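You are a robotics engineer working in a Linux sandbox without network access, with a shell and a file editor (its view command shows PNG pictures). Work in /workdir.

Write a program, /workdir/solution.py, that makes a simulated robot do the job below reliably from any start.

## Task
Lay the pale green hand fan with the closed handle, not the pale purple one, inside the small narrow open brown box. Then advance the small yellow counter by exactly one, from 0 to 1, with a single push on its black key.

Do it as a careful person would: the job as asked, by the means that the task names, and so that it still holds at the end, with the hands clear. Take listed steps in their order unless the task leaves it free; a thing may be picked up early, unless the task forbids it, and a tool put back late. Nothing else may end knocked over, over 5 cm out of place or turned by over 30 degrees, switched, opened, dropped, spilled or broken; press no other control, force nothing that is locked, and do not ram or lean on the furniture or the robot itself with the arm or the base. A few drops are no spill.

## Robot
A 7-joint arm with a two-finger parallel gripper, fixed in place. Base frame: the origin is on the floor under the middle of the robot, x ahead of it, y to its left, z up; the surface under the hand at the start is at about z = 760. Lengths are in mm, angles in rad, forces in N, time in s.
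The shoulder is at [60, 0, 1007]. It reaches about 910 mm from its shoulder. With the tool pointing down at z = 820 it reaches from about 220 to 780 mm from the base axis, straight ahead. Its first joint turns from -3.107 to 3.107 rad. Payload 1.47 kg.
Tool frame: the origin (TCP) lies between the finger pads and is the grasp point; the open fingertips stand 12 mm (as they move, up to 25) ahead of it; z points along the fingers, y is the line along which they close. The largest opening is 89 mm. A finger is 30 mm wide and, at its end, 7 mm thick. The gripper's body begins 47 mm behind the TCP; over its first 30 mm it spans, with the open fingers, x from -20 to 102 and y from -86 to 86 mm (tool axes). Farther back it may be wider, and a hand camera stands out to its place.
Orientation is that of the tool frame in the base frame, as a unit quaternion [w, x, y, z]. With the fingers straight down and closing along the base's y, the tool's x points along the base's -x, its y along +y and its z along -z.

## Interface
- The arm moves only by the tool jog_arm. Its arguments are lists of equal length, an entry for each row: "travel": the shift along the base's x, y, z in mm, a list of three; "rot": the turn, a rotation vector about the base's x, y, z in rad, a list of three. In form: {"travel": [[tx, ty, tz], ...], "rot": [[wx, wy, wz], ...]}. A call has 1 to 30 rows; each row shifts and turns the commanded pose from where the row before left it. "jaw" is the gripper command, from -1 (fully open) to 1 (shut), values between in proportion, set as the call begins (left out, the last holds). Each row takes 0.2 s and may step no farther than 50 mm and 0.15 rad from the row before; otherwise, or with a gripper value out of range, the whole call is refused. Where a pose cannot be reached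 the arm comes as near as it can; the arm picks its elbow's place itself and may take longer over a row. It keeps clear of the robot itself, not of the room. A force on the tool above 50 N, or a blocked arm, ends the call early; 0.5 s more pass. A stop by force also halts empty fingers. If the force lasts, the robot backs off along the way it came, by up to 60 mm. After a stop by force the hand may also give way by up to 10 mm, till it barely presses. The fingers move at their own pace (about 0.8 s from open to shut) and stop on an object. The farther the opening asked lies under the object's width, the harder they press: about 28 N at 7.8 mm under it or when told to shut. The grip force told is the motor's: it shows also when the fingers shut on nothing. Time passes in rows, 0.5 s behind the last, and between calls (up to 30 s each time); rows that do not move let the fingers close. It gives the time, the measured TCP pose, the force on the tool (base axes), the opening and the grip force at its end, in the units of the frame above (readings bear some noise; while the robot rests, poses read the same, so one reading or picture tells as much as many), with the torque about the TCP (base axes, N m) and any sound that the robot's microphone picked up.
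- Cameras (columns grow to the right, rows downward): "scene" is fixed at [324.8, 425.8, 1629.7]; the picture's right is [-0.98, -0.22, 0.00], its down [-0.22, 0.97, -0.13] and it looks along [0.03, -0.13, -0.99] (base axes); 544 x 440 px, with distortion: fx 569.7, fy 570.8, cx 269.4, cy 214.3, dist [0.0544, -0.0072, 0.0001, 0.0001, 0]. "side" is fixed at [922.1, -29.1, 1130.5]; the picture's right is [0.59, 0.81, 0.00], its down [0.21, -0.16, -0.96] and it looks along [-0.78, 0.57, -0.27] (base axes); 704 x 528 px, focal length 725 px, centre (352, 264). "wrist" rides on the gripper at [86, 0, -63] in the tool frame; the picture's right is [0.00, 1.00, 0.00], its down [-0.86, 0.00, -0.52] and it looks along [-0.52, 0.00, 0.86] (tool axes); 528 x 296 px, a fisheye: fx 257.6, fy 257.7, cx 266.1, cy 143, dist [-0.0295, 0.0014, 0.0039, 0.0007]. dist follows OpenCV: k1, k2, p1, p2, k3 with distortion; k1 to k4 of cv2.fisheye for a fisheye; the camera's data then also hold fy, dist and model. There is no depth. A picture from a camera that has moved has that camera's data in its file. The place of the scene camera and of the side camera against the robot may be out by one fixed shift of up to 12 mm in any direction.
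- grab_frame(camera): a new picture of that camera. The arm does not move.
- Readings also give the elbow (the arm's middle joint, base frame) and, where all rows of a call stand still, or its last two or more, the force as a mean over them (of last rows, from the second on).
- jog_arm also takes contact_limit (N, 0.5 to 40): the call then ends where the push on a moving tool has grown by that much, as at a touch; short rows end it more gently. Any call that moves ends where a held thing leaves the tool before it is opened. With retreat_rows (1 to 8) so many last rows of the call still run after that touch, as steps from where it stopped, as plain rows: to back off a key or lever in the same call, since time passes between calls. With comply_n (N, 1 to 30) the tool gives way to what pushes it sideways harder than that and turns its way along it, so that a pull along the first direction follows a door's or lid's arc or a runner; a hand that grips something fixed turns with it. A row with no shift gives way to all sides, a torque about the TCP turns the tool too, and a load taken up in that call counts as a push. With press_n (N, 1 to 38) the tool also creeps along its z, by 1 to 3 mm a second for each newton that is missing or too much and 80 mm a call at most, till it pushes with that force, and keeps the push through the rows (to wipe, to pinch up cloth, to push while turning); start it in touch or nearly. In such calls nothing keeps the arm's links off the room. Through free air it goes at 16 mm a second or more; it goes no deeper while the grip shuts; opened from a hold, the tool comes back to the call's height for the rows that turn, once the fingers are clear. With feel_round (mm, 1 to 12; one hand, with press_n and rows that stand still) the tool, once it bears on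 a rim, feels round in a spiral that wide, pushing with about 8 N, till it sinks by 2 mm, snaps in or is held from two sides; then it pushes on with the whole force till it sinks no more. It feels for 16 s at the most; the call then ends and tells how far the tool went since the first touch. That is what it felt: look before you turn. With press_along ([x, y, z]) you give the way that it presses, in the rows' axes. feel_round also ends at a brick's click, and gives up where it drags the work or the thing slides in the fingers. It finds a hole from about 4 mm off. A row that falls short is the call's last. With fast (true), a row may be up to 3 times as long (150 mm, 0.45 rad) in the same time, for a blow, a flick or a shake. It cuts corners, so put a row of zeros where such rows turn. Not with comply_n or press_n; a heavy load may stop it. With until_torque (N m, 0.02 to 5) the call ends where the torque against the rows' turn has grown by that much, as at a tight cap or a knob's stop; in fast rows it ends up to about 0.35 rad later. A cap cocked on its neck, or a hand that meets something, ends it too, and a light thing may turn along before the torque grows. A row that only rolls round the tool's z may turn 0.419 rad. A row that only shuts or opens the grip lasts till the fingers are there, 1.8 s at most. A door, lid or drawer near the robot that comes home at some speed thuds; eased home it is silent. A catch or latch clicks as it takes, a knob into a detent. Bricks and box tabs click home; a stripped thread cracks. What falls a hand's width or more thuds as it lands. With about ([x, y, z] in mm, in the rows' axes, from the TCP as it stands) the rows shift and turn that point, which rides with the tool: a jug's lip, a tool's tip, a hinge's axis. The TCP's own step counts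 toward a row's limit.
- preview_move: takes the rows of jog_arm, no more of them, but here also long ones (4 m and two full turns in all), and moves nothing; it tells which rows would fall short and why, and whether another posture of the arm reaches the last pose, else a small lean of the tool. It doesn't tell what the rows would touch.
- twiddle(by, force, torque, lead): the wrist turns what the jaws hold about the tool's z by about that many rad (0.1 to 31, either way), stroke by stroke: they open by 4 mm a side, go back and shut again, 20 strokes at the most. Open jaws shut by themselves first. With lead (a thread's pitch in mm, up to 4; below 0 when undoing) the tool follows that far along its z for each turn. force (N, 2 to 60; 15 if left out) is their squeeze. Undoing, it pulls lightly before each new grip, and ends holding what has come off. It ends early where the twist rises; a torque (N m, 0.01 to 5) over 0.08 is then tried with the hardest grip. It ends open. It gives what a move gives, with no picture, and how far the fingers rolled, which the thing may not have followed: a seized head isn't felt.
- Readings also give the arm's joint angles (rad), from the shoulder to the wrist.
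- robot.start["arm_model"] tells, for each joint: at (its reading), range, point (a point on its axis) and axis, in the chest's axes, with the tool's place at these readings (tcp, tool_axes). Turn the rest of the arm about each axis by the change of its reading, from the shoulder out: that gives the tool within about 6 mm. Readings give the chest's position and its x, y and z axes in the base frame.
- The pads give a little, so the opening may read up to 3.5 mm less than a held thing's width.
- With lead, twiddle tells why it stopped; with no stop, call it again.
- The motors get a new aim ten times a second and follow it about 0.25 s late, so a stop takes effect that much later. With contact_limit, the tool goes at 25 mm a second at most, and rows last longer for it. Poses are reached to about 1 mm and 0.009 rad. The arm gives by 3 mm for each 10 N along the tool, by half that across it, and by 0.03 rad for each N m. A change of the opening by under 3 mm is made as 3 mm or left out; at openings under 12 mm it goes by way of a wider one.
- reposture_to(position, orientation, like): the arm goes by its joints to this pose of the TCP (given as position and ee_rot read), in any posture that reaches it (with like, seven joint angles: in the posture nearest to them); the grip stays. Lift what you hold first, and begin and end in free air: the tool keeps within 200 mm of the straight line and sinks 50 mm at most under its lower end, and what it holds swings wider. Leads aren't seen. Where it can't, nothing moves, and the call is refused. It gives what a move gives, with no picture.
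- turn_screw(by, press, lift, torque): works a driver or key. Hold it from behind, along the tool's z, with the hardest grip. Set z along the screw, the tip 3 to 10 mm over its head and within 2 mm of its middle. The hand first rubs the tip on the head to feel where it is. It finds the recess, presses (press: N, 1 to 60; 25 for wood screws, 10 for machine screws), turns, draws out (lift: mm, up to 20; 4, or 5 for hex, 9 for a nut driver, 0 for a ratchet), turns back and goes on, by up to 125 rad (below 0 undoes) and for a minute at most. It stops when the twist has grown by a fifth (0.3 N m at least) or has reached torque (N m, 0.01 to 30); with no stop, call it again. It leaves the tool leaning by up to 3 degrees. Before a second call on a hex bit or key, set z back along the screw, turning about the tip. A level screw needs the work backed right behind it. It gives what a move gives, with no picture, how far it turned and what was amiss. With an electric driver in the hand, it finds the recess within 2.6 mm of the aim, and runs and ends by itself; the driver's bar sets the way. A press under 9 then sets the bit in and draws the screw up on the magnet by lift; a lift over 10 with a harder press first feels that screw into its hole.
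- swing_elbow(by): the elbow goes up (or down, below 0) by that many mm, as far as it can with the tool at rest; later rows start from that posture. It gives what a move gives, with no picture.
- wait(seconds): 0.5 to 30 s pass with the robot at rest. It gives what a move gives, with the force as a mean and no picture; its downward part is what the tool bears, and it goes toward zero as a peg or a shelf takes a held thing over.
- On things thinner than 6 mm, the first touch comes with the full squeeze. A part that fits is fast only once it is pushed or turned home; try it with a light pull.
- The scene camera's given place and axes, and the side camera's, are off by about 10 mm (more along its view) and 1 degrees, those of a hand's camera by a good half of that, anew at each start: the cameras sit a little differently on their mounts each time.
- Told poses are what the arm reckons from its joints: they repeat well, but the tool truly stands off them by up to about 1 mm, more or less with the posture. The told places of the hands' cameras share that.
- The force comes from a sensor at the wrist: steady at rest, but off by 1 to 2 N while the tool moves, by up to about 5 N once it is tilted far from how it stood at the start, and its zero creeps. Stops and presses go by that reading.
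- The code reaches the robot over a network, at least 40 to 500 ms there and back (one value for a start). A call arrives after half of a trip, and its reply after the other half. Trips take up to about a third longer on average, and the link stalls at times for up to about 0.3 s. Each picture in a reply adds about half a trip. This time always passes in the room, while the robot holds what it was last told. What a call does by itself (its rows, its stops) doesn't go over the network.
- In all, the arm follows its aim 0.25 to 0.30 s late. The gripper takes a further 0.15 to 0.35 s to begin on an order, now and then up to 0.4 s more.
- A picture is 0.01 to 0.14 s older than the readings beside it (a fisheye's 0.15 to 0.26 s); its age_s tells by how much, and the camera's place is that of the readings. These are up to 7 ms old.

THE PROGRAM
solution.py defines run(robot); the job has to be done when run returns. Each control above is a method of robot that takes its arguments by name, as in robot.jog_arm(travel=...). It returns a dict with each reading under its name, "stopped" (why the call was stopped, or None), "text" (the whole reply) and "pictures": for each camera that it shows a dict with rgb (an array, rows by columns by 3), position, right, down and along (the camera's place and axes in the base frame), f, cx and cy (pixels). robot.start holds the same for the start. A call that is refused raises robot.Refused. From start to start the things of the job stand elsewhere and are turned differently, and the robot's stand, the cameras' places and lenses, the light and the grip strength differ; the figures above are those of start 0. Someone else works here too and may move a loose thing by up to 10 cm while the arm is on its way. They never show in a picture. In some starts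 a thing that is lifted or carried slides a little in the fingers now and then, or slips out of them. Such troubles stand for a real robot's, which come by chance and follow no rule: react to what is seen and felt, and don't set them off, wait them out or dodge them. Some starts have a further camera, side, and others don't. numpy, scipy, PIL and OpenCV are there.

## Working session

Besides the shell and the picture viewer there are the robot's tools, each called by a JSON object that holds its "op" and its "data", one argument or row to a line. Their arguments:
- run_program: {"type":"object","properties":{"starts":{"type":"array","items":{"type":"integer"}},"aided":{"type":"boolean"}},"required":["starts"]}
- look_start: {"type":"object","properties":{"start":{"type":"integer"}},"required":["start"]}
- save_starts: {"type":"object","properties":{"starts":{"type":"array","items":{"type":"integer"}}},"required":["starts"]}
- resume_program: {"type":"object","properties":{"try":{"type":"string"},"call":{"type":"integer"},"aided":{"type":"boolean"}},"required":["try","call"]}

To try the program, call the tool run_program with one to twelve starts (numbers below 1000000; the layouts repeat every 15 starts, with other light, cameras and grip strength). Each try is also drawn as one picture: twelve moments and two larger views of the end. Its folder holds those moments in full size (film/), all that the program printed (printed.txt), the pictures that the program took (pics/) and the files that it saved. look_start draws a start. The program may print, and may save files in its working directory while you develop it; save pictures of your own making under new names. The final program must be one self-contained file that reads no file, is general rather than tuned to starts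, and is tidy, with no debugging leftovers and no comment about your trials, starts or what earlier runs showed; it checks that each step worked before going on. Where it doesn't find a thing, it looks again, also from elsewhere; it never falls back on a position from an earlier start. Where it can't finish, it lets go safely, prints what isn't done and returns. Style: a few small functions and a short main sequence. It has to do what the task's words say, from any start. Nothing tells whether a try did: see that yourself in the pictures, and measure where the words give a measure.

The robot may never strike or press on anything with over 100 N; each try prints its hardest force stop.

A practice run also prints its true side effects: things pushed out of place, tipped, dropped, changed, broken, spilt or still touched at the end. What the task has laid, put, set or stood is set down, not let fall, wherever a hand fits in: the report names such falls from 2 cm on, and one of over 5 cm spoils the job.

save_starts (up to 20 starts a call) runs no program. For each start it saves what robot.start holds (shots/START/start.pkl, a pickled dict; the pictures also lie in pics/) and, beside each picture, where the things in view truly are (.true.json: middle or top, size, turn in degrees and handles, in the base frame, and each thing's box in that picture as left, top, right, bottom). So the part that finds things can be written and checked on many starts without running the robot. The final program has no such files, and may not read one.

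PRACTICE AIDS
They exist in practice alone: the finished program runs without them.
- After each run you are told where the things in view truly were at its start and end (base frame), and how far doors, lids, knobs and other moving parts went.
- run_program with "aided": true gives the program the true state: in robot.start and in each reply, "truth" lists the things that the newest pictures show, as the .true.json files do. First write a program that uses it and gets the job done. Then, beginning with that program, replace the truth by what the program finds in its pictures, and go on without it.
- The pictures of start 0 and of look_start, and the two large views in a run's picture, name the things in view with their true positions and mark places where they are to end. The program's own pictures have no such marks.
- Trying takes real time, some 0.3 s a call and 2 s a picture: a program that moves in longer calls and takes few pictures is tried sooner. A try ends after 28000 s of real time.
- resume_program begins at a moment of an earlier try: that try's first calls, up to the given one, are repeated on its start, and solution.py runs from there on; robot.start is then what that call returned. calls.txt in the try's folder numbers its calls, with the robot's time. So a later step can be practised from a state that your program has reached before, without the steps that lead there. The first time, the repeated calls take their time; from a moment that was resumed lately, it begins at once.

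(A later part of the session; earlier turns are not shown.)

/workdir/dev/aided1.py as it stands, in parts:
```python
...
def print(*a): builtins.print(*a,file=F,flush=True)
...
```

```bash
cd /workdir; cat dev/sol.py; cat dev/harness.py; cat dev/summ.py
```

```text
"""Lay the pale green hand fan in the open box, then push the counter's black key once.

Each thing is modelled as a few convex solids of known size and colour. It is found by matching its
footprint to a picture and placed by fitting its outline. The fixed camera gives rough places; every
touch is aimed with the wrist camera. Lengths are in mm and poses are 4x4 matrices in the base frame.
"""
from collections import namedtuple
from itertools import product

import cv2
import numpy as np
from numpy.linalg import inv, norm
from scipy.ndimage import gaussian_filter1d, map_coordinates
from scipy.spatial import ConvexHull
from scipy.spatial.transform import Rotation

UP = np.array([0.0, 0.0, 1.0])
SHOULDER = np.array([60.0, 0.0, 1007.0])
BENCH = 760.0
REACH = 860.0  # things are looked for this far from the shoulder's axis
CELL = 4  # grid of the footprint search
TRIES = 5


class Setback(Exception):
    """A step did not work out."""


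# ---------------------------------------------------------------- geometry

def frame(position=(0, 0, 0), turn=(0, 0, 0)):
    pose = np.eye(4)
    pose[:3, :3] = Rotation.from_rotvec(turn).as_matrix()
    pose[:3, 3] = position
    return pose


def place(pose, points=(0, 0, 0)):
    return np.asarray(points, float) @ pose[:3, :3].T + pose[:3, 3]


def heading(pose):
    return np.arctan2(pose[1, 0], pose[0, 0])


def bearing(point):
    return np.arctan2(point[1] - SHOULDER[1], point[0] - SHOULDER[0])


def direction(angle):
    return np.array([np.cos(angle), np.sin(angle), 0])


def wrap(angle, period=2 * np.pi):
    return (angle + period / 2) % period - period / 2


def block(xs, ys, zs):
    return np.array(list(product(xs, ys, zs)), float)


def drum(x, y, radius, zs):
    return np.array([(x, y, z) + radius * direction(a) for a in np.arange(32) * np.pi / 16 for z in zs])


# ---------------------------------------------------------------- the things

# A part shows its colour inside its outline, or with sign -1 only around it.
Part = namedtuple("Part", "colour corners sign", defaults=[1])
# The spots must show one of the mark colours; that tells a thing from its look-alikes.
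Thing = namedtuple("Thing", "name parts spots marks target")

FAN = Thing("green fan",
            [Part("pale", block((-30, 77.7), (-15, 15), (0, 32))), Part("pale", drum(-50, 0, 26.8, (0, 62)))],
            block((-13, -10, 28, 31, 48, 54, 60, 66, 72), range(-8, 9, 4), [33]), ["mint"], (0, 0, 0))
BOX = Thing("open box", [Part("brown", block((-88, 88), (-37, 37), (0, 69.5)))],
            block(range(-75, 76, 10), range(-32, 33, 8), [69]), ["brown", "mint", "black"], (0, 0, 0))
COUNTER = Thing("counter",
                [Part("yellow", np.vstack([block((-40, 40), (-24, 24), (1, 20)), block((-36, 36), (-28, 28), (1, 20))])),
                 Part("yellow", drum(-16, -12, 10.2, (22, 28.5)), -1), Part("red", drum(25, -12, 6, (22, 28)))],
                block((23, 25, 27), (-14, -12, -10), [28]), ["red"], (-16, -12, 0))
HANDLE = [Part("pale", block((-17, 77.7), (-14.7, 14.7), (0, 32))),
          Part("pale", block((-5.5, 23.5), (-7.6, 7.6), [34]), -1)]
FAN_MIDDLE, BOX_FLOOR, KEY_TOP, GRASP_HEIGHT, CARRY_HEIGHT = 32, 4, 29, 45, 125


def fingers(opening):
    """The ends of both fingers in the tool frame; they swing forward as they shut."""
    tip = np.sqrt(55 ** 2 - (opening / 2 - 8.9) ** 2) - 29.2
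    layers = ((11, 7, tip), (15, 7, tip - 1), (15, 9, tip - 40))
    return [Part("black", np.vstack([block((-x, x), side * (opening / 2 + np.array([0.5, y])), [z])
                                     for x, y, z in layers])) for side in (-1, 1)]


# ---------------------------------------------------------------- seeing

def ramp(value, zero, one):
    return np.clip((value - zero) / (one - zero), 0, 1)


def colour_maps(rgb):
    """How well each pixel fits each colour, from 0 to 1, with the green bench mat as the reference."""
    red, green, blue = np.moveaxis(np.log(cv2.GaussianBlur(rgb.astype(np.float32), (0, 0), 0.6) + 4), -1, 0)
    greenness, warmth = green - (red + blue) / 2, red - blue
    mat = (greenness > 0.3) & (warmth < -0.15)
    mat_green, mat_greenness = (np.median(green[mat]), np.median(greenness[mat])) if mat.any() else (4.8, 0.5)
    light = np.exp(green - mat_green)
    pale = ramp(greenness, 0.45, 0.2) * ramp(warmth, 0.35, 0.1) * ramp(light, 0.3, 0.6)
    pale = cv2.morphologyEx(pale, cv2.MORPH_OPEN, np.ones((3, 3)))  # seams between brown and green look pale
    return {
        "pale": pale,
        "mint": pale * ramp(greenness - 0.4 * mat_greenness, -0.21, -0.17) * ramp(warmth, -0.45, -0.35)
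        * ramp(light, 0.7, 1),
        "brown": ramp(red - green, -0.45, 0.15) * ramp(warmth, 0, 0.35) * ramp(greenness, 0.4, 0.25)
        * ramp(light, 0.1, 0.3),
        "yellow": ramp(warmth, 0.1, 1) * ramp(greenness, 0.05, 0.3),
        "red": ramp(red - green, 0.2, 0.8),
        "black": ramp(light, 0.7, 0.25),
    }


def told_camera(picture):
    pose = frame(picture["position"])
    pose[:3, :3] = np.transpose([picture["right"], picture["down"], picture["along"]])
    return pose


class View:
    """A picture with its camera's pose. Colours are NaN where nothing can be seen."""

    def __init__(self, picture):
        self.picture, self.camera, self.maps = picture, told_camera(picture), colour_maps(picture["rgb"])

    def rays(self, points):
        local = place(inv(self.camera), points)
        return local[..., :2] / np.maximum(local[..., 2:], 1)

    def pixels(self, points):
        picture, rays = self.picture, self.rays(points)
        slope, k = norm(rays, axis=-1, keepdims=True) + 1e-9, picture.get("dist", np.zeros(4))
        if picture.get("model") == "fisheye":
            bend = np.arctan(slope) / slope * np.polyval([k[3], k[2], k[1], k[0], 1], np.arctan(slope) ** 2)
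        else:
            bend = np.polyval([k[1], k[0], 1], np.minimum(slope, 1) ** 2)
        return rays * bend * [picture["f"], picture.get("fy", picture["f"])] + [picture["cx"], picture["cy"]]

    def colour(self, name, pixels):
        return map_coordinates(self.maps[name], [pixels[..., 1], pixels[..., 0]], order=1, cval=np.nan)

    def outline(self, solid):
        """Points along a convex solid's silhouette, and its outward normals in the picture."""
        corners = solid[ConvexHull(self.rays(solid)).vertices]
        corners = np.vstack([corners, corners[0]])
        way = np.r_[0, np.cumsum(norm(np.diff(corners, axis=0), axis=1))]
        points, ahead = (np.transpose([np.interp(np.arange(0.5, way[-1] - 0.5, 1.5) + d, way, c) for c in corners.T])
                         for d in (0, 0.1))
        tangents = self.pixels(ahead) - self.pixels(points)
        return points, tangents[:, ::-1] * [1, -1] / norm(tangents, axis=1, keepdims=True)

    def blank(self, parts, pose):
        """Marks what these parts hide as unseen."""
        mask = np.zeros(self.picture["rgb"].shape[:2], np.uint8)
        for part in parts:
            points, normals = self.outline(place(pose, part.corners))
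            cv2.fillPoly(mask, [np.round(self.pixels(points) + 2 * normals).astype(np.int32)], 1)
        for values in self.maps.values():
            values[mask > 0] = np.nan


def edges(view, parts, pose, reach):
    """Outline points and normals, with the offset (pixels) and the contrast of the colour edge near each."""
    steps, found = np.arange(-reach - 1, reach + 1.1, 0.5), []
    for part in parts:
        points, normals = view.outline(place(pose, part.corners))
        profile = part.sign * view.colour(part.colour, view.pixels(points)[:, None] + normals[:, None] * steps[:, None])
        seen = ~np.isnan(profile[:, np.abs(steps) <= 3]).any(1)
        for other in parts:
            if other is not part and other.colour == part.colour and other.sign == part.sign == 1:
                sides = ConvexHull(view.rays(place(pose, other.corners))).equations
                seen &= (view.rays(points) @ sides[:, :2].T + sides[:, 2]).max(1) > 0.012
        drop = np.nan_to_num(-5 * gaussian_filter1d(profile[seen], 1.6, axis=1, order=1, mode="nearest", truncate=3))
        best = (drop * (1 - 0.3 * (steps / reach) ** 2)).argmax(1)
        found.append((points[seen], normals[seen], steps[best], drop[np.arange(len(best)), best]))
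    return [np.concatenate(column) for column in zip(*found)]


def fit(view, parts, pose, slack):
    """Moves the pose, within about the slack along and around its axes, till the outline lies on the edges.

    Returns the pose and the share of the outline that matches, with each side of it counting alike.
    """
    stiffness, moved = 1 / np.square(slack), np.zeros(6)
    pixels_per_mm = view.picture["f"] / norm(place(pose, parts[0].corners.mean(0)) - place(view.camera))
    for reach in np.maximum(np.round(np.array([10, 8, 5, 3, 2, 1, 1]) * pixels_per_mm), 3):
        points, normals, miss, contrast = edges(view, parts, pose, reach)
        if len(points) < 60:
            return pose, 0
        local, here = place(inv(pose), points), view.pixels(points)
        slopes = np.transpose([((view.pixels(place(pose @ frame(e[:3], e[3:]), local)) - here) * normals).sum(1) / 1e-4
                               for e in np.eye(6) * 1e-4])
        step = np.zeros(6)
        for width in reach * np.array([1, 0.5, 0.25, 0.25]):
            weight = 0.3 * ramp(contrast, 0.1, 0.5) / (1 + ((miss - slopes @ step) / width) ** 2) ** 2
            step = np.linalg.solve(slopes.T * weight @ slopes + np.diag(stiffness),
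                                   slopes.T @ (weight * miss) - stiffness * moved)
        pose, moved = pose @ frame(step[:3], step[3:]), moved + step
    matches = (contrast > 0.25) & (np.abs(miss) <= 2)
    side = np.round(np.arctan2(normals[:, 1], normals[:, 0]) / (np.pi / 2)).astype(int) % 4
    weight = 1 / np.maximum(np.bincount(side), 20)[side]
    return pose, np.average(matches, weights=weight)


def footprint(parts, yaw):
    mask = np.zeros((61, 61), np.uint8)
    for part in parts:
        corners = place(frame(turn=yaw * UP), part.corners)[:, :2] / CELL + 30
        cv2.fillConvexPoly(mask, cv2.convexHull(np.round(corners * 16).astype(np.int32)), 1, shift=4)
    return mask


def guesses(view, thing, centre, radius):
    """Upright poses within the radius at which the thing's tops show its colour and the bench around does not."""
    span = np.arange(-radius - 120, radius + 121, CELL)
    x, y = np.meshgrid(centre[0] + span, centre[1] + span)
    body = [part for part in thing.parts if part.colour == thing.parts[0].colour and part.sign > 0]
    layers = np.nan_to_num([view.colour(body[0].colour, view.pixels(np.dstack([x, y, np.full(x.shape, BENCH + z)])))
                            for z in [part.corners[:, 2].max() for part in body] + [0]], nan=0.5)

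    def score(yaw):
        cores = [cv2.erode(footprint([part], yaw), cv2.getStructuringElement(cv2.MORPH_CROSS, (3, 3))) for part in body]
        ring = cv2.dilate(footprint(body, yaw), np.ones((5, 5))) - footprint(body, yaw)
        return (sum(cv2.filter2D(layer, -1, core / np.sum(cores)) for layer, core in zip(layers, cores))
                - cv2.filter2D(layers.min(0), -1, ring / ring.sum()))

    yaws = np.radians(np.arange(0, 360, 10))
    scores = np.array([score(yaw) for yaw in yaws])
    best = scores.max(0) * (np.hypot(x - centre[0], y - centre[1]) <= radius)
    for _ in range(12):
        cell = np.unravel_index(best.argmax(), best.shape)
        if best[cell] < 0.3:
            return
        yield frame((x[cell], y[cell], BENCH), yaws[scores[:, cell[0], cell[1]].argmax()] * UP)
        best *= np.hypot(x - x[cell], y - y[cell]) > 35


def locate(view, thing, near=None):
    """The thing's pose, looked for around an earlier pose or else everywhere in reach; None if not seen."""
    if near is None:
        starts = guesses(view, thing, SHOULDER, REACH)
    else:
        starts = [frame((*near[:2, 3], BENCH), heading(near) * UP), *guesses(view, thing, place(near), 160)]
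    best, needed = None, 0.6
    for start, turn in product(starts, (0, np.pi)):
        pose, quality = fit(view, thing.parts, start @ frame(turn=turn * UP), (20, 20, 3, 0.002, 0.002, 0.3))
        marked = np.max([view.colour(c, view.pixels(place(pose, thing.spots))) for c in thing.marks], 0)
        counted = len(marked) if near is None else max(np.isfinite(marked).sum(), 4)
        if quality > needed and np.nansum(marked) > 0.75 * counted:
            best, needed = pose, quality + 0.03
    return best


# ---------------------------------------------------------------- the arm

def tool_pose(point, yaw, offset):
    """Fingers down with the offset at the point, leaning outward only as far as the arm's reach demands."""
    for lean in np.radians(np.arange(0, 30, 0.25)):
        pose = (frame(point, lean * direction(bearing(point) - np.pi / 2)) @ frame(turn=yaw * UP)
                @ frame(turn=(np.pi, 0, 0)) @ frame(-offset))
        x, y, z = place(inv(pose), SHOULDER)
        if np.hypot(z + 247, np.hypot(x, y) - 76) < 641:
            break
    return pose


class Arm:
    """The robot with its last reading, the places of the things, and the pose of the fan in its fingers."""

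    def __init__(self, robot):
        self.robot, self.reading, self.held = robot, robot.start, None
        self.mount, self.mount_quality = inv(self.pose) @ told_camera(robot.start["pictures"]["wrist"]), 0.5
        scene = View(robot.start["pictures"]["scene"])
        self.places = {thing.name: locate(scene, thing) for thing in (FAN, BOX, COUNTER)}

    @property
    def pose(self):
        return frame(self.reading["position"], Rotation.from_quat(np.roll(self.reading["ee_rot"], -1)).as_rotvec())

    @property
    def offset(self):
        """The point of the tool frame that moves steer: the middle of the held fan, or else the TCP."""
        return np.zeros(3) if self.held is None else place(self.held, FAN_MIDDLE * UP)

    @property
    def point(self):
        return place(self.pose, self.offset)

    def note(self, reading):
        self.reading = reading
        if self.held is not None and (reading["opening"] < 20 or "left the tool" in str(reading["stopped"])):
            self.places[FAN.name], self.held = self.pose @ self.held, None
            raise Setback("the fan slipped out of the fingers")

    def raise_elbow(self):
        """Faces outward with the elbow up, which keeps all joints far from their ends over the bench."""
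        angle = bearing(self.point)
        pose = tool_pose(SHOULDER + 520 * direction(angle) + 50 * UP, angle, self.offset)
        orientation = np.roll(Rotation.from_matrix(pose[:3, :3]).as_quat(), 1)
        self.note(self.robot.reposture_to(position=place(pose).tolist(), orientation=orientation.tolist(),
                                          like=[angle, 0.2, 0, 1.6, 0, 1.3, 0]))

    def open_to(self, opening):
        self.note(self.robot.jog_arm(travel=[[0, 0, 0]], rot=[[0, 0, 0]], jaw=1 - opening / 44.5))

    def move(self, goal, yaw, step=35, rebound=0, **options):
        """A straight move. With a contact_limit it ends at a touch, and rises by the rebound at once."""
        pose, start, roll = self.pose, self.point, self.reading["joint angles"][6]
        twist = wrap(heading(pose) - bearing(start) + roll) - roll
        turn = wrap(yaw - bearing(goal)) - twist + wrap(bearing(goal) - bearing(start))
        count = int(max(norm(goal - start) / step, abs(turn) / 0.12)) + 1
        path = [pose] + [tool_pose(start + t * (goal - start), heading(pose) + t * turn, self.offset)
                         for t in np.arange(1, count + 1) / count]
        if rebound:
            path.append(frame(rebound * UP) @ path[-1])
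            options["retreat_rows"] = 1
        travel = [(place(b) - place(a)).tolist() for a, b in zip(path, path[1:])]
        rot = [Rotation.from_matrix((b @ inv(a))[:3, :3]).as_rotvec().tolist() for a, b in zip(path, path[1:])]
        for row in range(0, len(travel), 30):
            self.note(self.robot.jog_arm(travel=travel[row:row + 30], rot=rot[row:row + 30], **options))
            if self.reading["stopped"]:
                break
        if "contact_limit" not in options and norm(self.point - goal) > 10:
            raise Setback("the arm did not get where it was sent")

    def rise(self, height):
        self.move(self.point + max(BENCH + height - self.point[2], 0) * UP, heading(self.pose))

    def look(self, camera="wrist"):
        """A fresh view. The open fingers in it correct the camera's mount; a held fan in it, the hold."""
        self.note(self.robot.wait(seconds=0.5))
        view = View(self.robot.grab_frame(camera=camera)["pictures"][camera])
        if camera != "wrist":
            return view
        ends = fingers(self.reading["opening"])
        if self.reading["opening"] > 80:
            seen, quality = fit(view, ends, self.pose, (6, 6, 6, 0.008, 0.008, 0.008))
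            if quality > self.mount_quality:
                self.mount, self.mount_quality = inv(seen) @ view.camera, quality
        view.camera = self.pose @ self.mount
        view.blank(ends, self.pose)
        if self.held is not None:
            slack = (10, 1, 3, 0.01, 0.1, 0.01)
            fits = [fit(view, HANDLE, self.pose @ self.held @ frame((slide, 0, 0)), slack) for slide in (0, -12, 12)]
            seen, quality = max(fits, key=lambda found: found[1] + 0.1 * (found is fits[0]))
            if quality < 0.45:
                raise Setback("the fan does not sit right in the fingers")
            self.held = inv(self.pose) @ seen
            view.blank(FAN.parts, seen)
        return view


# ---------------------------------------------------------------- the job

def search(arm, thing):
    """A rough pose from the fixed camera, or else from a sweep of the empty hand over the bench."""
    pose = locate(arm.look("scene"), thing)
    for angle in sorted(np.radians([-25, 25, 75]), key=lambda a: abs(a - bearing(arm.point))):
        if pose is None and arm.held is None:
            arm.move(SHOULDER + 450 * direction(angle) + 50 * UP, angle + 2.8)
            pose = locate(arm.look(), thing)
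            pose = locate(arm.look("scene"), thing) if pose is None else pose
    if pose is None:
        raise Setback(f"the {thing.name} was not found")
    return pose


def observe(arm, thing, ahead, height, tolerance):
    """The thing's pose, seen from over it. The hand follows it till it is within the tolerance of the last place."""
    for _ in range(TRIES):
        expected = search(arm, thing) if arm.places[thing.name] is None else arm.places[thing.name]
        target, yaw = place(expected, thing.target), heading(expected)
        if thing is not FAN:
            yaw = bearing(target) + (wrap(yaw - bearing(target), np.pi) if thing is BOX else 0)
        arm.move(target + ahead * direction(yaw) + (BENCH + height - target[2]) * UP, yaw)
        seen = arm.places[thing.name] = locate(arm.look(), thing, expected)
        if seen is not None and norm((seen - expected)[:2, 3]) < tolerance:
            return seen
    raise Setback(f"the {thing.name} could not be placed exactly")


def is_packed(arm):
    """Looks at the box and at the fan: does the fan lie on the box's floor?"""
    arm.open_to(89)
    box = observe(arm, BOX, 20, 170, 40)
    inside = inv(box) @ observe(arm, FAN, 20, 160, 40)
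    return norm(place(inside)) < 22 and abs(wrap(heading(inside), np.pi)) < 0.25


def pick_up(arm):
    """Takes the fan by the top of its handle, so that later the hand stays above the box's rim."""
    fan = observe(arm, FAN, 0, 95, 8)
    grasp = np.r_[fan[:2, 3], BENCH + GRASP_HEIGHT]
    arm.move(grasp + 50 * UP, heading(fan))
    arm.open_to(44)
    arm.move(grasp, heading(fan), contact_limit=6)
    if arm.point[2] > grasp[2] + 8:
        raise Setback("the fingers met something above the fan")
    arm.open_to(0)
    if not 25 < arm.reading["opening"] < 33:
        arm.open_to(44)
        raise Setback("the fingers missed the fan's handle")
    arm.held = inv(arm.pose) @ frame(grasp - GRASP_HEIGHT * UP, heading(fan) * UP)
    arm.rise(CARRY_HEIGHT)


def lower(arm, spot, floor, force):
    """Lowers the held fan in line with the spot till it touches. Tells whether it came down to the floor."""
    yaw = heading(arm.pose) + wrap(heading(spot) - heading(arm.pose), np.pi)
    rest = np.r_[spot[:2, 3], BENCH + floor + FAN_MIDDLE]
    arm.move(np.r_[rest[:2], arm.point[2]], yaw)
    arm.move(rest - 8 * UP, yaw, step=15, contact_limit=force)
    return arm.point[2] < rest[2] + 15


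def release(arm):
    arm.places[FAN.name], arm.held = arm.pose @ arm.held, None
    arm.open_to(35)


def lay_in_box(arm):
    box = observe(arm, BOX, 15, CARRY_HEIGHT, 8)
    if not lower(arm, box, BOX_FLOOR, 3):
        raise Setback("the fan met something on its way into the box")
    release(arm)


def clear(arm):
    """Ends with an empty hand above the things; a fan still held is set down where it was picked up."""
    try:
        if arm.held is not None:
            arm.rise(CARRY_HEIGHT)
            lower(arm, arm.places[FAN.name], 0, 5)
            release(arm)
        arm.rise(160)
    except Setback as reason:
        print("While clearing the hand:", reason)


def pack_fan(arm):
    attempts = 0
    while not is_packed(arm):
        attempts += 1
        if attempts > 12:
            raise Setback("the fan does not lie in the box")
        try:
            pick_up(arm)
            lay_in_box(arm)
        except Setback as reason:
            print("Trying again:", reason)
        clear(arm)


def count_one(arm):
    """Pushes the black key once; it only pushes anew if the counter was moved away from under the fingers."""
    arm.move(arm.point - 100 * direction(bearing(arm.point)), heading(arm.pose))  # clear of the tall things behind
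    pushed = None
    for _ in range(TRIES):
        observe(arm, COUNTER, 15, 140, 40)
        key = np.r_[place(observe(arm, COUNTER, 0, 95, 8), COUNTER.target)[:2], BENCH + KEY_TOP]
        if pushed is not None and norm(key - pushed) < 10:
            break
        arm.move(key + 66 * UP, heading(arm.pose))
        arm.open_to(0)
        arm.move(key + 11 * UP, heading(arm.pose), step=2, rebound=20, contact_limit=5)
        if "click" in str(arm.reading.get("heard")):
            return
        pushed = key
        clear(arm)
        arm.open_to(89)
    raise Setback("the key gave no click, so the count is not sure")


def run(robot):
    arm = Arm(robot)
    left = ["lay the fan in the box", "advance the counter"]
    try:
        arm.raise_elbow()
        for step in (pack_fan, count_one):
            step(arm)
            left.pop(0)
    except (Setback, robot.Refused) as reason:
        print(f"Not done: {'; '.join(left)} ({reason}).")
    clear(arm)


# ======== dev harness ========
import pickle as _pk, time as _time
_F = open("trace.txt", "w")
def _p(*a): print(*a, file=_F, flush=True)
_STD = ('t','position','ee_rot','contact_force','torque','opening','grip_force','joint angles','elbow','chest position','chest axes','mean force','text','truth','pictures','taken')
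def _tr(g):
    out = []
    for t in g.get('truth', []):
        if t['name'] == 'finished fan' and t is g['truth'][0]: out.append(('fan', t['centre'], t['yaw'], t['tilt']))
        if 'top' in t: out.append(('box', t['top'], t['yaw']))
        if t['name'] == 'count key': out.append(('key', t['centre']))
    return out
class _Wrap:
    def __init__(s, r): s.r, s.start, s.Refused, s.log, s.n = r, r.start, r.Refused, [], 0
    def __getattr__(s, name):
        def call(**k):
            g = getattr(s.r, name)(**k); s.n += 1; s.log.append((name, k, g))
            extra = {a: b for a, b in g.items() if a not in _STD and b and 'allow' not in a}
            if name == 'grab_frame': _p(s.n, 'pic', k['camera'], _tr(g))
            elif name != 'wait' or extra: _p(s.n, name, len(k.get('travel', [])), {a: np.round(b, 2).tolist() for a, b in k.items() if a not in ('travel', 'rot')}, g['t'], g['position'], g['contact_force'], g['opening'], extra)
            return g
        return call
_locate, _fit, _run, _look = locate, fit, run, Arm.look
_Q = []
def fit(*a):
    p, q = _fit(*a); _Q.append((p, q)); return p, q
def locate(view, thing, near=None):
    _Q.clear(); t = _time.time(); p = _locate(view, thing, near)
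    qs = [round(float(q), 2) for pp, q in _Q if pp is p]
    _p('   locate', thing.name, None if p is None else (np.round(place(p, thing.target), 1).tolist(), round(float(np.degrees(heading(p))), 1)), qs, 'all', sorted([round(float(q), 2) for _, q in _Q])[::-1][:5], round(_time.time() - t, 1))
    return p
def _look2(s, camera="wrist"):
    _Q.clear()
    try: return _look(s, camera)
    finally:
        if s.held is not None and _Q:
            h = s.held @ frame(turn=(np.pi, 0, 0)); _p('   held', np.round(s.offset, 1).tolist(), np.round(np.degrees(Rotation.from_matrix(h[:3, :3]).as_rotvec()), 1).tolist(), [round(float(q), 2) for _, q in _Q])
        elif _Q: _p('   mount', np.round(s.mount[:3, 3], 1).tolist(), round(float(_Q[0][1]), 2))
Arm.look = _look2
def run(robot):
    w = _Wrap(robot)
    _p('start', _tr(robot.start))
    try: _run(w)
    finally: _pk.dump((robot.start, w.log), open('log.pkl', 'wb'))
import sys,glob,re,pickle,numpy as np
for d in sorted(glob.glob('/workdir/runs/'+sys.argv[1]),key=lambda d:(d.split('_')[0],int(d.split('start')[-1]))):
    T=open(d+'/trace.txt').read().split('\n'); s,L=pickle.load(open(d+'/log.pkl','rb'))
    held=[re.sub(r'\s+held ','',l).split('] [0.')[0] if 0 else l[8:] for l in T if l.startswith('   held')]
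    qs={}
    for l in T:
        m=re.match(r'\s+locate (\w+ ?\w*) (None|\(.*\)) \[(.*?)\] all',l)
        if m: qs.setdefault(m[1][0],[]).append(m[3][:4] or '-')
    low=[g['position'][2] for n,k,g in L if k.get('contact_limit')==3]
    ev=[(i+1,str(g.get('heard',''))+('|LEFT' if 'left the' in str(g['stopped']) else '')+('|OOR' if any('out of reach' in a for a in g) else '')) for i,(n,k,g) in enumerate(L)]
    print(d.split('/')[-1],len(L),'low',low,[e for e in ev if e[1]],' '.join(k+':'+','.join(v) for k,v in qs.items()),'|',*held,'|',open(d+'/printed.txt').read().strip().replace('\n',' / '))
```

```bash
cd /workdir/dev; ls ../runs | tail -30; python summ.py '013_*' | head -120
```

```text
006_start16
006_start29
006_start7
006_start8
006_start9
011_start0
011_start14
011_start15
012_start100
012_start101
012_start102
012_start103
012_start104
012_start105
012_start106
012_start107
012_start108
012_start109
012_start110
012_start111
013_start102
013_start104
013_start105
013_start112
013_start113
013_start114
013_start115
013_start116
013_start117
013_start118
013_start102 41 low [809.1] [(40, 'click')] g:1.0,1.0,1.0,0.99 o:1.0,1.0,1.0,1.0 c:1.0,0.97,0.93 | [0.3, -0.1, 13.6] [0.0, -0.1, -0.2] [0.83, 0.83, 0.83] | 
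013_start104 41 low [815.1] [(40, 'click')] g:1.0,1.0,1.0,0.9 o:1.0,1.0,0.99,1.0 c:1.0,0.94,0.93 | [0.8, -0.2, 13.9] [0.2, -2.4, 0.1] [0.96, 0.94, 0.96] | 
013_start105 58 low [809.0] [(17, '|LEFT'), (57, 'click')] g:0.74,0.96,0.97,0.96,0.99,0.95 o:1.0,1.0,1.0,1.0,1.0 c:1.0,0.94,0.94 | [-1.2, -0.2, 14.3] [0.1, 0.8, -0.4] [0.82, 0.82, 0.82] | Trying again: the fan slipped out of the fingers
013_start112 41 low [809.3] [(40, 'click')] g:1.0,0.98,1.0,0.98 o:1.0,1.0,1.0,1.0 c:1.0,0.96,0.95 | [-1.0, 0.1, 14.0] [-0.0, 0.2, 0.1] [0.83, 0.82, 0.82] | 
013_start113 41 low [809.7] [(40, 'click')] g:0.82,0.99,0.98,0.99 o:0.98,1.0,1.0,1.0 c:1.0,0.93,0.93 | [-0.2, 0.0, 12.1] [0.2, -0.0, -0.1] [0.93, 0.96, 0.97] | 
013_start114 57 low [809.2] [(16, '|LEFT'), (56, 'click')] g:0.88,0.94,0.98,1.0,0.99,0.98 o:1.0,1.0,1.0,1.0,1.0 c:1.0,0.95,0.93 | [-0.7, 0.1, 13.0] [-0.2, 0.3, 0.2] [0.99, 0.98, 0.99] | Trying again: the fan slipped out of the fingers
013_start115 41 low [809.3] [(40, 'click')] g:1.0,1.0,1.0,0.99 o:1.0,1.0,1.0,1.0 c:1.0,0.94,0.93 | [0.7, 0.1, 12.7] [0.3, -1.1, 0.2] [0.94, 0.94, 0.94] | 
013_start116 41 low [809.8] [(40, 'click')] g:1.0,1.0,1.0,0.99 o:1.0,1.0,1.0,1.0 c:1.0,0.96,0.93 | [-0.2, -0.2, 13.9] [0.2, -0.7, -0.1] [0.82, 0.82, 0.82] | 
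013_start117 41 low [809.2] [(40, 'click')] g:0.87,1.0,0.99,0.99 o:0.98,0.99,1.0,1.0 c:1.0,0.95,0.94 | [0.1, -0.2, 13.7] [-0.0, -1.0, -0.1] [0.83, 0.83, 0.83] | 
013_start118 41 low [809.6] [(40, 'click')] g:1.0,0.96,0.96,1.0 o:0.99,1.0,0.97,1.0 c:1.0,0.95,0.93 | [0.3, 0.1, 13.2] [0.1, -0.5, -0.1] [0.77, 0.77, 0.82] | 
```

```bash
cd /workdir/runs; cat 013_start114/trace.txt | cut -c1-260; ls 013_start114 013_start114/film; cat 013_start104/trace.txt | cut -c1-220 | sed -n 14,40p
```

```text
start []
   locate green fan ([496.6, 408.0, 761.6], 45.9) [0.88] all [0.88, 0.68, 0.64, 0.61, 0.58] 2.4
   locate open box ([675.1, 227.4, 764.7], 145.1) [1.0] all [1.0, 1.0, 1.0, 1.0, 1.0] 1.0
   locate counter ([389.5, 571.6, 761.5], -44.4) [1.0] all [1.0, 0.84, 0.36, 0.24, 0.22] 0.7
1 reposture_to 0 {'position': [579.31, -26.72, 1057.0], 'orientation': [0.0, 1.0, -0.03, -0.0], 'like': [-0.05, 0.2, 0.0, 1.6, 0.0, 1.3, 0.0]} 6.7 [579.8, -27.0, 1057.3] [-0.1, -0.1, 0.1] 88.7 {}
2 jog_arm 1 {'jaw': -1.0} 7.7 [579.6, -26.9, 1057.4] [-0.4, 0.0, 0.1] 88.7 {}
3 jog_arm 9 {} 11.1 [691.1, 215.7, 930.7] [-0.3, -0.1, 0.0] 88.7 {}
5 pic wrist []
   mount [93.1, -3.3, -73.2] 0.72
   locate open box ([668.2, 246.6, 755.0], 144.6) [1.0] all [1.0, 1.0, 1.0, 1.0, 0.89] 0.3
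6 jog_arm 12 {} 16.5 [510.3, 421.6, 919.6] [0.0, -0.3, -0.1] 88.7 {}
8 pic wrist []
   mount [93.1, -3.0, -73.2] 0.72
   locate green fan ([496.3, 426.9, 758.6], 44.5) [0.94] all [0.94, 0.63, 0.49, 0.48, 0.44] 0.7
9 jog_arm 2 {} 20.8 [496.0, 428.1, 854.2] [0.1, -0.2, 0.0] 88.7 {}
11 pic wrist []
   mount [93.2, -3.1, -72.9] 0.77
   locate green fan ([495.5, 425.5, 757.6], 44.5) [0.98] all [0.98, 0.98, 0.98, 0.98, 0.53] 1.2
12 jog_arm 1 {} 24.5 [495.9, 424.8, 854.9] [-0.5, -0.1, -0.2] 88.7 {}
13 jog_arm 1 {'jaw': 0.01} 26.6 [495.9, 424.7, 855.2] [-0.1, -0.1, -0.1] 43.5 {}
14 jog_arm 2 {'contact_limit': 6} 29.4 [495.8, 425.6, 804.9] [-0.1, -0.3, 0.1] 43.5 {}
15 jog_arm 1 {'jaw': 1.0} 31.6 [495.8, 425.5, 805.2] [0.2, 0.8, -0.2] 28.7 {}
16 jog_arm 3 {} 33.0 [495.1, 425.7, 897.5] [-0.8, 0.3, -0.5] 0.0 {'stopped': 'stopped in row 3: the held thing left the tool; the commanded pose is now the measured one', 'stopped in row 3': 'the held thing left the tool; the commanded pose is now the measured
17 jog_arm 1 {} 34.1 [495.1, 425.2, 919.3] [-0.1, -0.4, -0.4] 0.0 {}
18 jog_arm 1 {'jaw': -1.0} 36.1 [495.2, 425.2, 920.1] [0.0, -0.3, -0.1] 88.7 {}
19 jog_arm 12 {} 39.5 [685.4, 236.2, 929.8] [-0.2, 0.1, 0.0] 88.7 {}
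21 pic wrist []
   mount [93.2, -3.1, -72.9] 0.74
   locate open box ([667.8, 246.8, 755.7], 144.6) [1.0] all [1.0, 1.0, 1.0, 1.0, 0.58] 0.7
22 jog_arm 12 {} 44.9 [508.5, 438.6, 920.4] [-0.2, -0.5, -0.4] 88.7 {}
24 pic wrist []
   mount [93.2, -3.1, -72.9] 0.74
   locate green fan ([500.6, 419.5, 758.6], 48.0) [1.0] all [1.0, 1.0, 1.0, 1.0, 0.51] 0.5
25 jog_arm 2 {} 48.6 [500.8, 418.8, 854.9] [-0.1, -0.2, -0.2] 88.7 {}
27 pic wrist []
   mount [93.2, -3.1, -72.9] 0.73
   locate green fan ([499.8, 417.8, 757.8], 47.9) [0.99] all [0.99, 0.99, 0.99, 0.53, 0.52] 0.5
28 jog_arm 1 {} 52.6 [499.0, 418.3, 853.4] [0.5, 0.0, -0.2] 88.7 {}
29 jog_arm 1 {'jaw': 0.01} 54.4 [498.8, 417.6, 853.8] [0.0, -0.3, -0.1] 44.1 {}
30 jog_arm 2 {'contact_limit': 6} 57.3 [500.2, 418.2, 805.2] [-0.4, -0.6, 0.0] 44.1 {}
31 jog_arm 1 {'jaw': 1.0} 59.2 [499.8, 418.1, 805.0] [-0.4, -0.6, 0.5] 29.3 {}
32 jog_arm 3 {} 60.8 [499.2, 418.7, 897.6] [0.1, -0.2, -1.3] 29.3 {}
33 jog_arm 13 {} 64.3 [680.7, 237.6, 898.6] [0.4, 0.2, -1.6] 29.3 {}
35 pic wrist []
   held [-0.7, 0.1, 13.0] [-0.2, 0.3, 0.2] [0.99, 0.98, 0.99]
   locate open box ([667.7, 246.8, 757.1], 144.6) [1.0] all [1.0, 1.0, 1.0, 1.0] 0.1
36 jog_arm 1 {} 67.5 [668.3, 246.1, 898.1] [-0.3, 0.0, -1.3] 29.3 {}
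37 jog_arm 7 {'contact_limit': 3} 72.3 [668.2, 246.4, 809.2] [-0.8, -0.8, 0.1] 28.7 {'stopped': "stopped in row 7: the force on the tool changed by as much as was asked; the commanded pose now lies on the row's line, as far along as the tool got", 'stopped in 
38 jog_arm 1 {'jaw': 0.21} 73.7 [668.7, 246.5, 811.4] [-1.1, -0.8, 2.5] 33.6 {}
39 jog_arm 4 {} 75.5 [668.5, 246.1, 918.2] [0.2, -0.3, 0.6] 34.5 {}
40 jog_arm 1 {'jaw': -1.0} 77.5 [668.4, 246.0, 917.7] [-0.1, -0.3, 0.0] 88.7 {}
41 jog_arm 1 {} 78.7 [683.5, 234.9, 930.0] [-0.1, -0.3, 0.2] 88.7 {}
43 pic wrist []
   mount [93.2, -3.1, -72.9] 0.72
   locate open box ([668.3, 246.7, 755.1], 144.6) [1.0] all [1.0, 1.0, 1.0, 1.0, 0.56] 0.2
44 jog_arm 1 {} 81.7 [684.6, 235.1, 920.5] [-0.2, -0.2, 0.4] 88.7 {}
46 pic wrist []
   mount [93.2, -3.1, -72.9] 0.73
   locate green fan ([664.7, 249.6, 758.1], -36.1) [0.98] all [0.98, 0.98, 0.51, 0.5, 0.48] 0.5
47 jog_arm 3 {} 85.4 [590.3, 200.3, 919.9] [0.3, 0.2, -0.1] 88.7 {}
48 jog_arm 14 {} 89.0 [398.5, 582.7, 900.3] [-0.1, -0.5, -0.3] 88.7 {}
50 pic wrist []
   mount [93.2, -3.1, -72.9] 0.73
   locate counter ([389.5, 583.2, 755.2], -44.7) [0.95] all [0.95, 0.95, 0.75, 0.75, 0.3] 0.2
51 jog_arm 2 {} 92.2 [389.5, 583.6, 855.3] [0.1, -0.1, -0.1] 88.7 {}
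53 pic wrist []
   mount [93.2, -3.1, -72.9] 0.76
   locate counter ([389.3, 582.4, 755.5], -44.9) [0.93] all [0.93, 0.93, 0.74, 0.74, 0.27] 0.2
54 jog_arm 1 {} 95.2 [390.1, 581.9, 855.0] [-0.3, 0.1, 0.0] 88.7 {}
55 jog_arm 1 {'jaw': 1.0} 97.5 [389.3, 582.6, 855.1] [-0.4, -0.3, -0.1] 0.0 {}
56 jog_arm 29 {'contact_limit': 5, 'retreat_rows': 1} 104.2 [389.4, 582.2, 830.6] [-0.7, 0.0, 0.3] 0.0 {'heard': 'click'}
57 jog_arm 3 {} 106.5 [390.7, 582.2, 920.0] [-0.5, -0.1, -0.3] 0.0 {}
013_start114:
calls.txt
film
film.png
log.pkl
pics
printed.txt
solution.py
trace.txt

013_start114/film:
00_0s.png
01_12s.png
02_18s.png
03_32s.png
04_39s.png
05_50s.png
06_57s.png
07_72s.png
08_78s.png
09_89s.png
10_95s.png
11_107s.png
   locate green fan ([566.1, 425.3, 757.9], 45.1) [1.0] all [1.0, 1.0, 1.0, 1.0, 0.49] 0.7
9 jog_arm 2 {} 22.2 [566.0, 425.6, 855.2] [-0.3, -0.3, -0.2] 88.8 {}
11 pic wrist []
   mount [92.5, -2.5, -63.1] 0.95
   locate green fan ([565.1, 424.3, 757.3], 45.1) [1.0] all [1.0, 1.0, 1.0, 0.59, 0.55] 1.2
12 jog_arm 1 {} 26.1 [565.6, 424.1, 854.8] [-0.1, 0.1, 0.0] 88.8 {}
13 jog_arm 1 {'jaw': 0.01} 28.1 [565.5, 424.4, 854.9] [-0.3, 0.1, 0.2] 43.5 {}
14 jog_arm 2 {'contact_limit': 6} 31.2 [565.1, 423.8, 805.1] [-0.1, 0.1, 0.2] 43.5 {}
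15 jog_arm 1 {'jaw': 1.0} 33.6 [565.1, 423.9, 805.5] [-0.7, -0.6, 0.8] 29.2 {}
16 jog_arm 3 {} 36.1 [565.2, 424.0, 897.6] [-0.2, 0.2, -1.1] 29.2 {}
17 jog_arm 16 {} 40.3 [806.8, 98.8, 898.7] [-0.4, 0.6, 0.3] 28.9 {}
19 pic wrist []
   held [0.8, -0.2, 13.9] [0.2, -2.4, 0.1] [0.96, 0.94, 0.96]
   locate open box ([802.7, 112.0, 760.2], 122.1) [0.99] all [0.99, 0.99, 0.99, 0.99] 0.1
20 jog_arm 1 {} 44.7 [799.7, 113.9, 899.5] [-0.4, 0.3, -1.0] 28.9 {}
21 jog_arm 7 {'contact_limit': 3} 49.4 [799.6, 112.6, 815.1] [0.3, 0.2, 0.5] 28.9 {'stopped': "stopped in row 7: the force on the tool changed by as much as was asked; the commanded pose now lies on the row's line, as fa
22 jog_arm 1 {'jaw': 0.21} 50.8 [800.1, 112.1, 816.4] [0.2, 1.0, 2.2] 34.3 {}
23 jog_arm 3 {} 53.2 [799.7, 112.1, 917.6] [-0.4, 0.3, 0.5] 34.3 {}
24 jog_arm 1 {'jaw': -1.0} 56.1 [800.3, 111.6, 919.3] [-0.6, 0.3, 0.3] 88.8 {}
25 jog_arm 1 {} 57.5 [812.8, 94.4, 929.6] [0.0, -0.6, 0.5] 88.8 {}
27 pic wrist []
   mount [92.5, -2.5, -63.1] 0.9
   locate open box ([800.7, 110.4, 756.8], 122.2) [1.0] all [1.0, 1.0, 1.0, 1.0, 0.5] 0.2
28 jog_arm 1 {} 61.4 [816.2, 96.5, 919.9] [-0.3, 0.2, 0.3] 88.8 {}
30 pic wrist []
   mount [92.5, -2.5, -63.1] 0.9
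   locate green fan ([802.5, 115.3, 758.7], -57.5) [0.9] all [0.9, 0.9, 0.64, 0.52, 0.41] 0.5
```

```bash
cd /workdir/runs; python - <<'E'
import glob,pickle,numpy as np
for d in sorted(glob.glob('01[123]_*')):
    try: s,L=pickle.load(open(d+'/log.pkl','rb'))
    except Exception as e: print(d,e); continue
    for i,(n,k,g) in enumerate(L):
        if k.get('retreat_rows'):
            z0=L[i-1][2]['position'][2]; tz=np.sum(k['travel'][:-1],0)[2]
            print(d,i+1,len(k['travel']),'goal z %.1f'%(z0+tz),'end',g['position'],repr(g.get('stopped'))[:60],g.get('heard'))
    el=min(g['elbow'][2] for n,k,g in L if 'elbow' in g); J=np.array([g['joint angles'] for n,k,g in L if 'joint angles' in g])
    if d.startswith('013'): print('    elbow min',el,J[1:].min(0),J[1:].max(0))
E
python - <<'E'
import pickle
s,L=pickle.load(open('/workdir/runs/013_start114/log.pkl','rb'))
print(L[55][2]['text'])
for j in s['arm_model']['joints'] if isinstance(s['arm_model'],dict) and 'joints' in s['arm_model'] else [s['arm_model']]: print(j)
E
```

```text
011_start0 35 27 goal z 800.0 end [424.1, 545.9, 830.6] None click
011_start14 35 27 goal z 800.0 end [460.1, 581.7, 832.3] None click
011_start15 36 27 goal z 800.0 end [424.3, 547.2, 831.0] None click
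012_start100 36 27 goal z 800.0 end [494.8, 545.9, 831.3] None click
012_start105 80 27 goal z 800.0 end [424.5, 546.5, 829.8] None click
012_start106 36 27 goal z 800.0 end [494.9, 546.8, 832.0] None click
012_start107 36 27 goal z 800.0 end [460.0, 510.3, 830.8] None click
012_start108 36 27 goal z 800.0 end [494.9, 546.4, 831.0] None click
012_start109 35 27 goal z 800.0 end [424.2, 546.3, 830.7] None click
012_start110 88 27 goal z 800.0 end [458.3, 511.2, 831.5] None click
012_start111 52 27 goal z 800.0 end [424.4, 545.7, 830.6] None click
013_start102 40 29 goal z 800.0 end [495.6, 546.4, 831.1] None click
    elbow min 1119.1 [-0.002  0.143 -0.01   0.752 -0.222  1.002 -1.016] [0.794 1.012 0.264 1.724 0.002 1.429 0.093]
013_start104 40 29 goal z 800.0 end [460.4, 581.6, 830.8] None click
    elbow min 1072.1 [ 0.216  0.141 -0.257  0.688 -0.18   1.019 -0.066] [0.901 1.176 0.197 1.609 0.232 1.401 1.098]
013_start105 57 29 goal z 800.0 end [425.0, 546.7, 829.4] None click
    elbow min 1164.0 [ 0.771 -0.065 -0.171  1.004 -0.014  0.723 -0.202] [1.061 0.84  0.101 2.253 0.117 1.388 0.29 ]
013_start112 40 29 goal z 800.0 end [588.4, 336.5, 831.2] None click
    elbow min 1178.9 [ 0.166  0.145 -0.55   1.157 -0.012  0.735 -0.56 ] [1.045 0.794 0.084 2.053 0.379 1.395 0.213]
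013_start113 40 29 goal z 800.0 end [388.8, 512.0, 831.4] None click
    elbow min 1138.0 [ 0.15   0.14  -0.251  0.754 -0.087  0.791 -0.271] [0.913 0.941 0.136 1.845 0.197 1.466 0.051]
013_start114 56 29 goal z 800.0 end [389.4, 582.2, 830.6] None click
    elbow min 1160.2 [ 0.024  0.143 -0.084  1.037 -0.3    0.906 -0.009] [0.852 0.864 0.375 1.709 0.01  1.391 1.005]
013_start115 40 29 goal z 800.0 end [494.9, 546.1, 831.3] None click
    elbow min 1118.0 [ 0.41   0.145 -0.33   0.703 -0.058  1.03  -0.176] [0.89  1.011 0.059 1.607 0.264 1.459 0.829]
013_start116 40 29 goal z 800.0 end [457.8, 509.9, 830.0] None click
    elbow min 1085.1 [ 0.367  0.141 -0.298  0.691 -0.141  0.899 -0.171] [0.782 1.134 0.194 1.611 0.244 1.491 1.377]
013_start117 40 29 goal z 800.0 end [494.7, 545.2, 831.3] None click
    elbow min 1114.0 [ 0.01   0.14  -0.037  0.688 -0.213  1.    -0.991] [0.841 1.03  0.248 1.74  0.007 1.457 0.087]
013_start118 40 29 goal z 800.0 end [388.3, 581.5, 831.2] None click
    elbow min 1166.1 [ 0.559  0.145 -0.22   1.073 -0.127  0.88  -0.026] [0.983 0.833 0.161 1.73  0.148 1.393 0.55 ]
t: 104.2
position: [389.4, 582.2, 830.6]
ee_rot: [-0.004, 0.864, 0.504, 0.001]
contact_force: [-0.7, 0.0, 0.3]
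torque: [-0.01, -0.1, 0.0]
opening: 0.0
grip_force: 23.0
joint angles: [0.826, 0.864, 0.365, 1.211, -0.3, 1.114, 0.147]
elbow: [218.9, 199.9, 1160.2]
joints allow a turn about the tool's z of: [3.142, -3.491]
a touch in row 25; it went on from row 29
chest position: [-0.0, -0.0, 1007.1]
chest axes: [[1.0, 0.0, 0.0], [0.0, 1.0, 0.0], [0.0, 0.0, 1.0]]
heard: click
{'at': [1.16867, -0.54472, -1.00409, 2.14169, -0.46618, 1.33919, -2.78886], 'range': [[-3.05433, 3.05433], [-2.02458, 2.05949], [-3.05433, 3.05433], [-0.05236, 3.15905], [-3.05433, 3.05433], [-1.65806, 3.10669], [-3.05433, 3.05433]], 'point': [[60.0, 0.0, 0.0], [60.0, 0.0, 0.0], [0.6, -139.7, 250.6], [50.8, -134.9, 265.2], [390.6, -47.2, 254.5], [390.6, -47.2, 254.5], [462.1, -21.0, 157.6]], 'axis': [[0.0, 0.0, 1.0], [-0.9203, 0.3913, 0.0], [-0.2028, -0.4769, 0.8553], [-0.2117, 0.8741, 0.4372], [0.914, 0.3355, -0.2281], [-0.3447, 0.9387, -0.0005], [0.0016, 0.0001, -1.0]], 'slides': [False, False, False, False, False, False, False], 'tcp': [462.4, -21.0, 7.8], 'tool_axes': [[-1.0, 0.0008, -0.0016], [0.0008, 1.0, 0.0001], [0.0016, 0.0001, -1.0]]}
```

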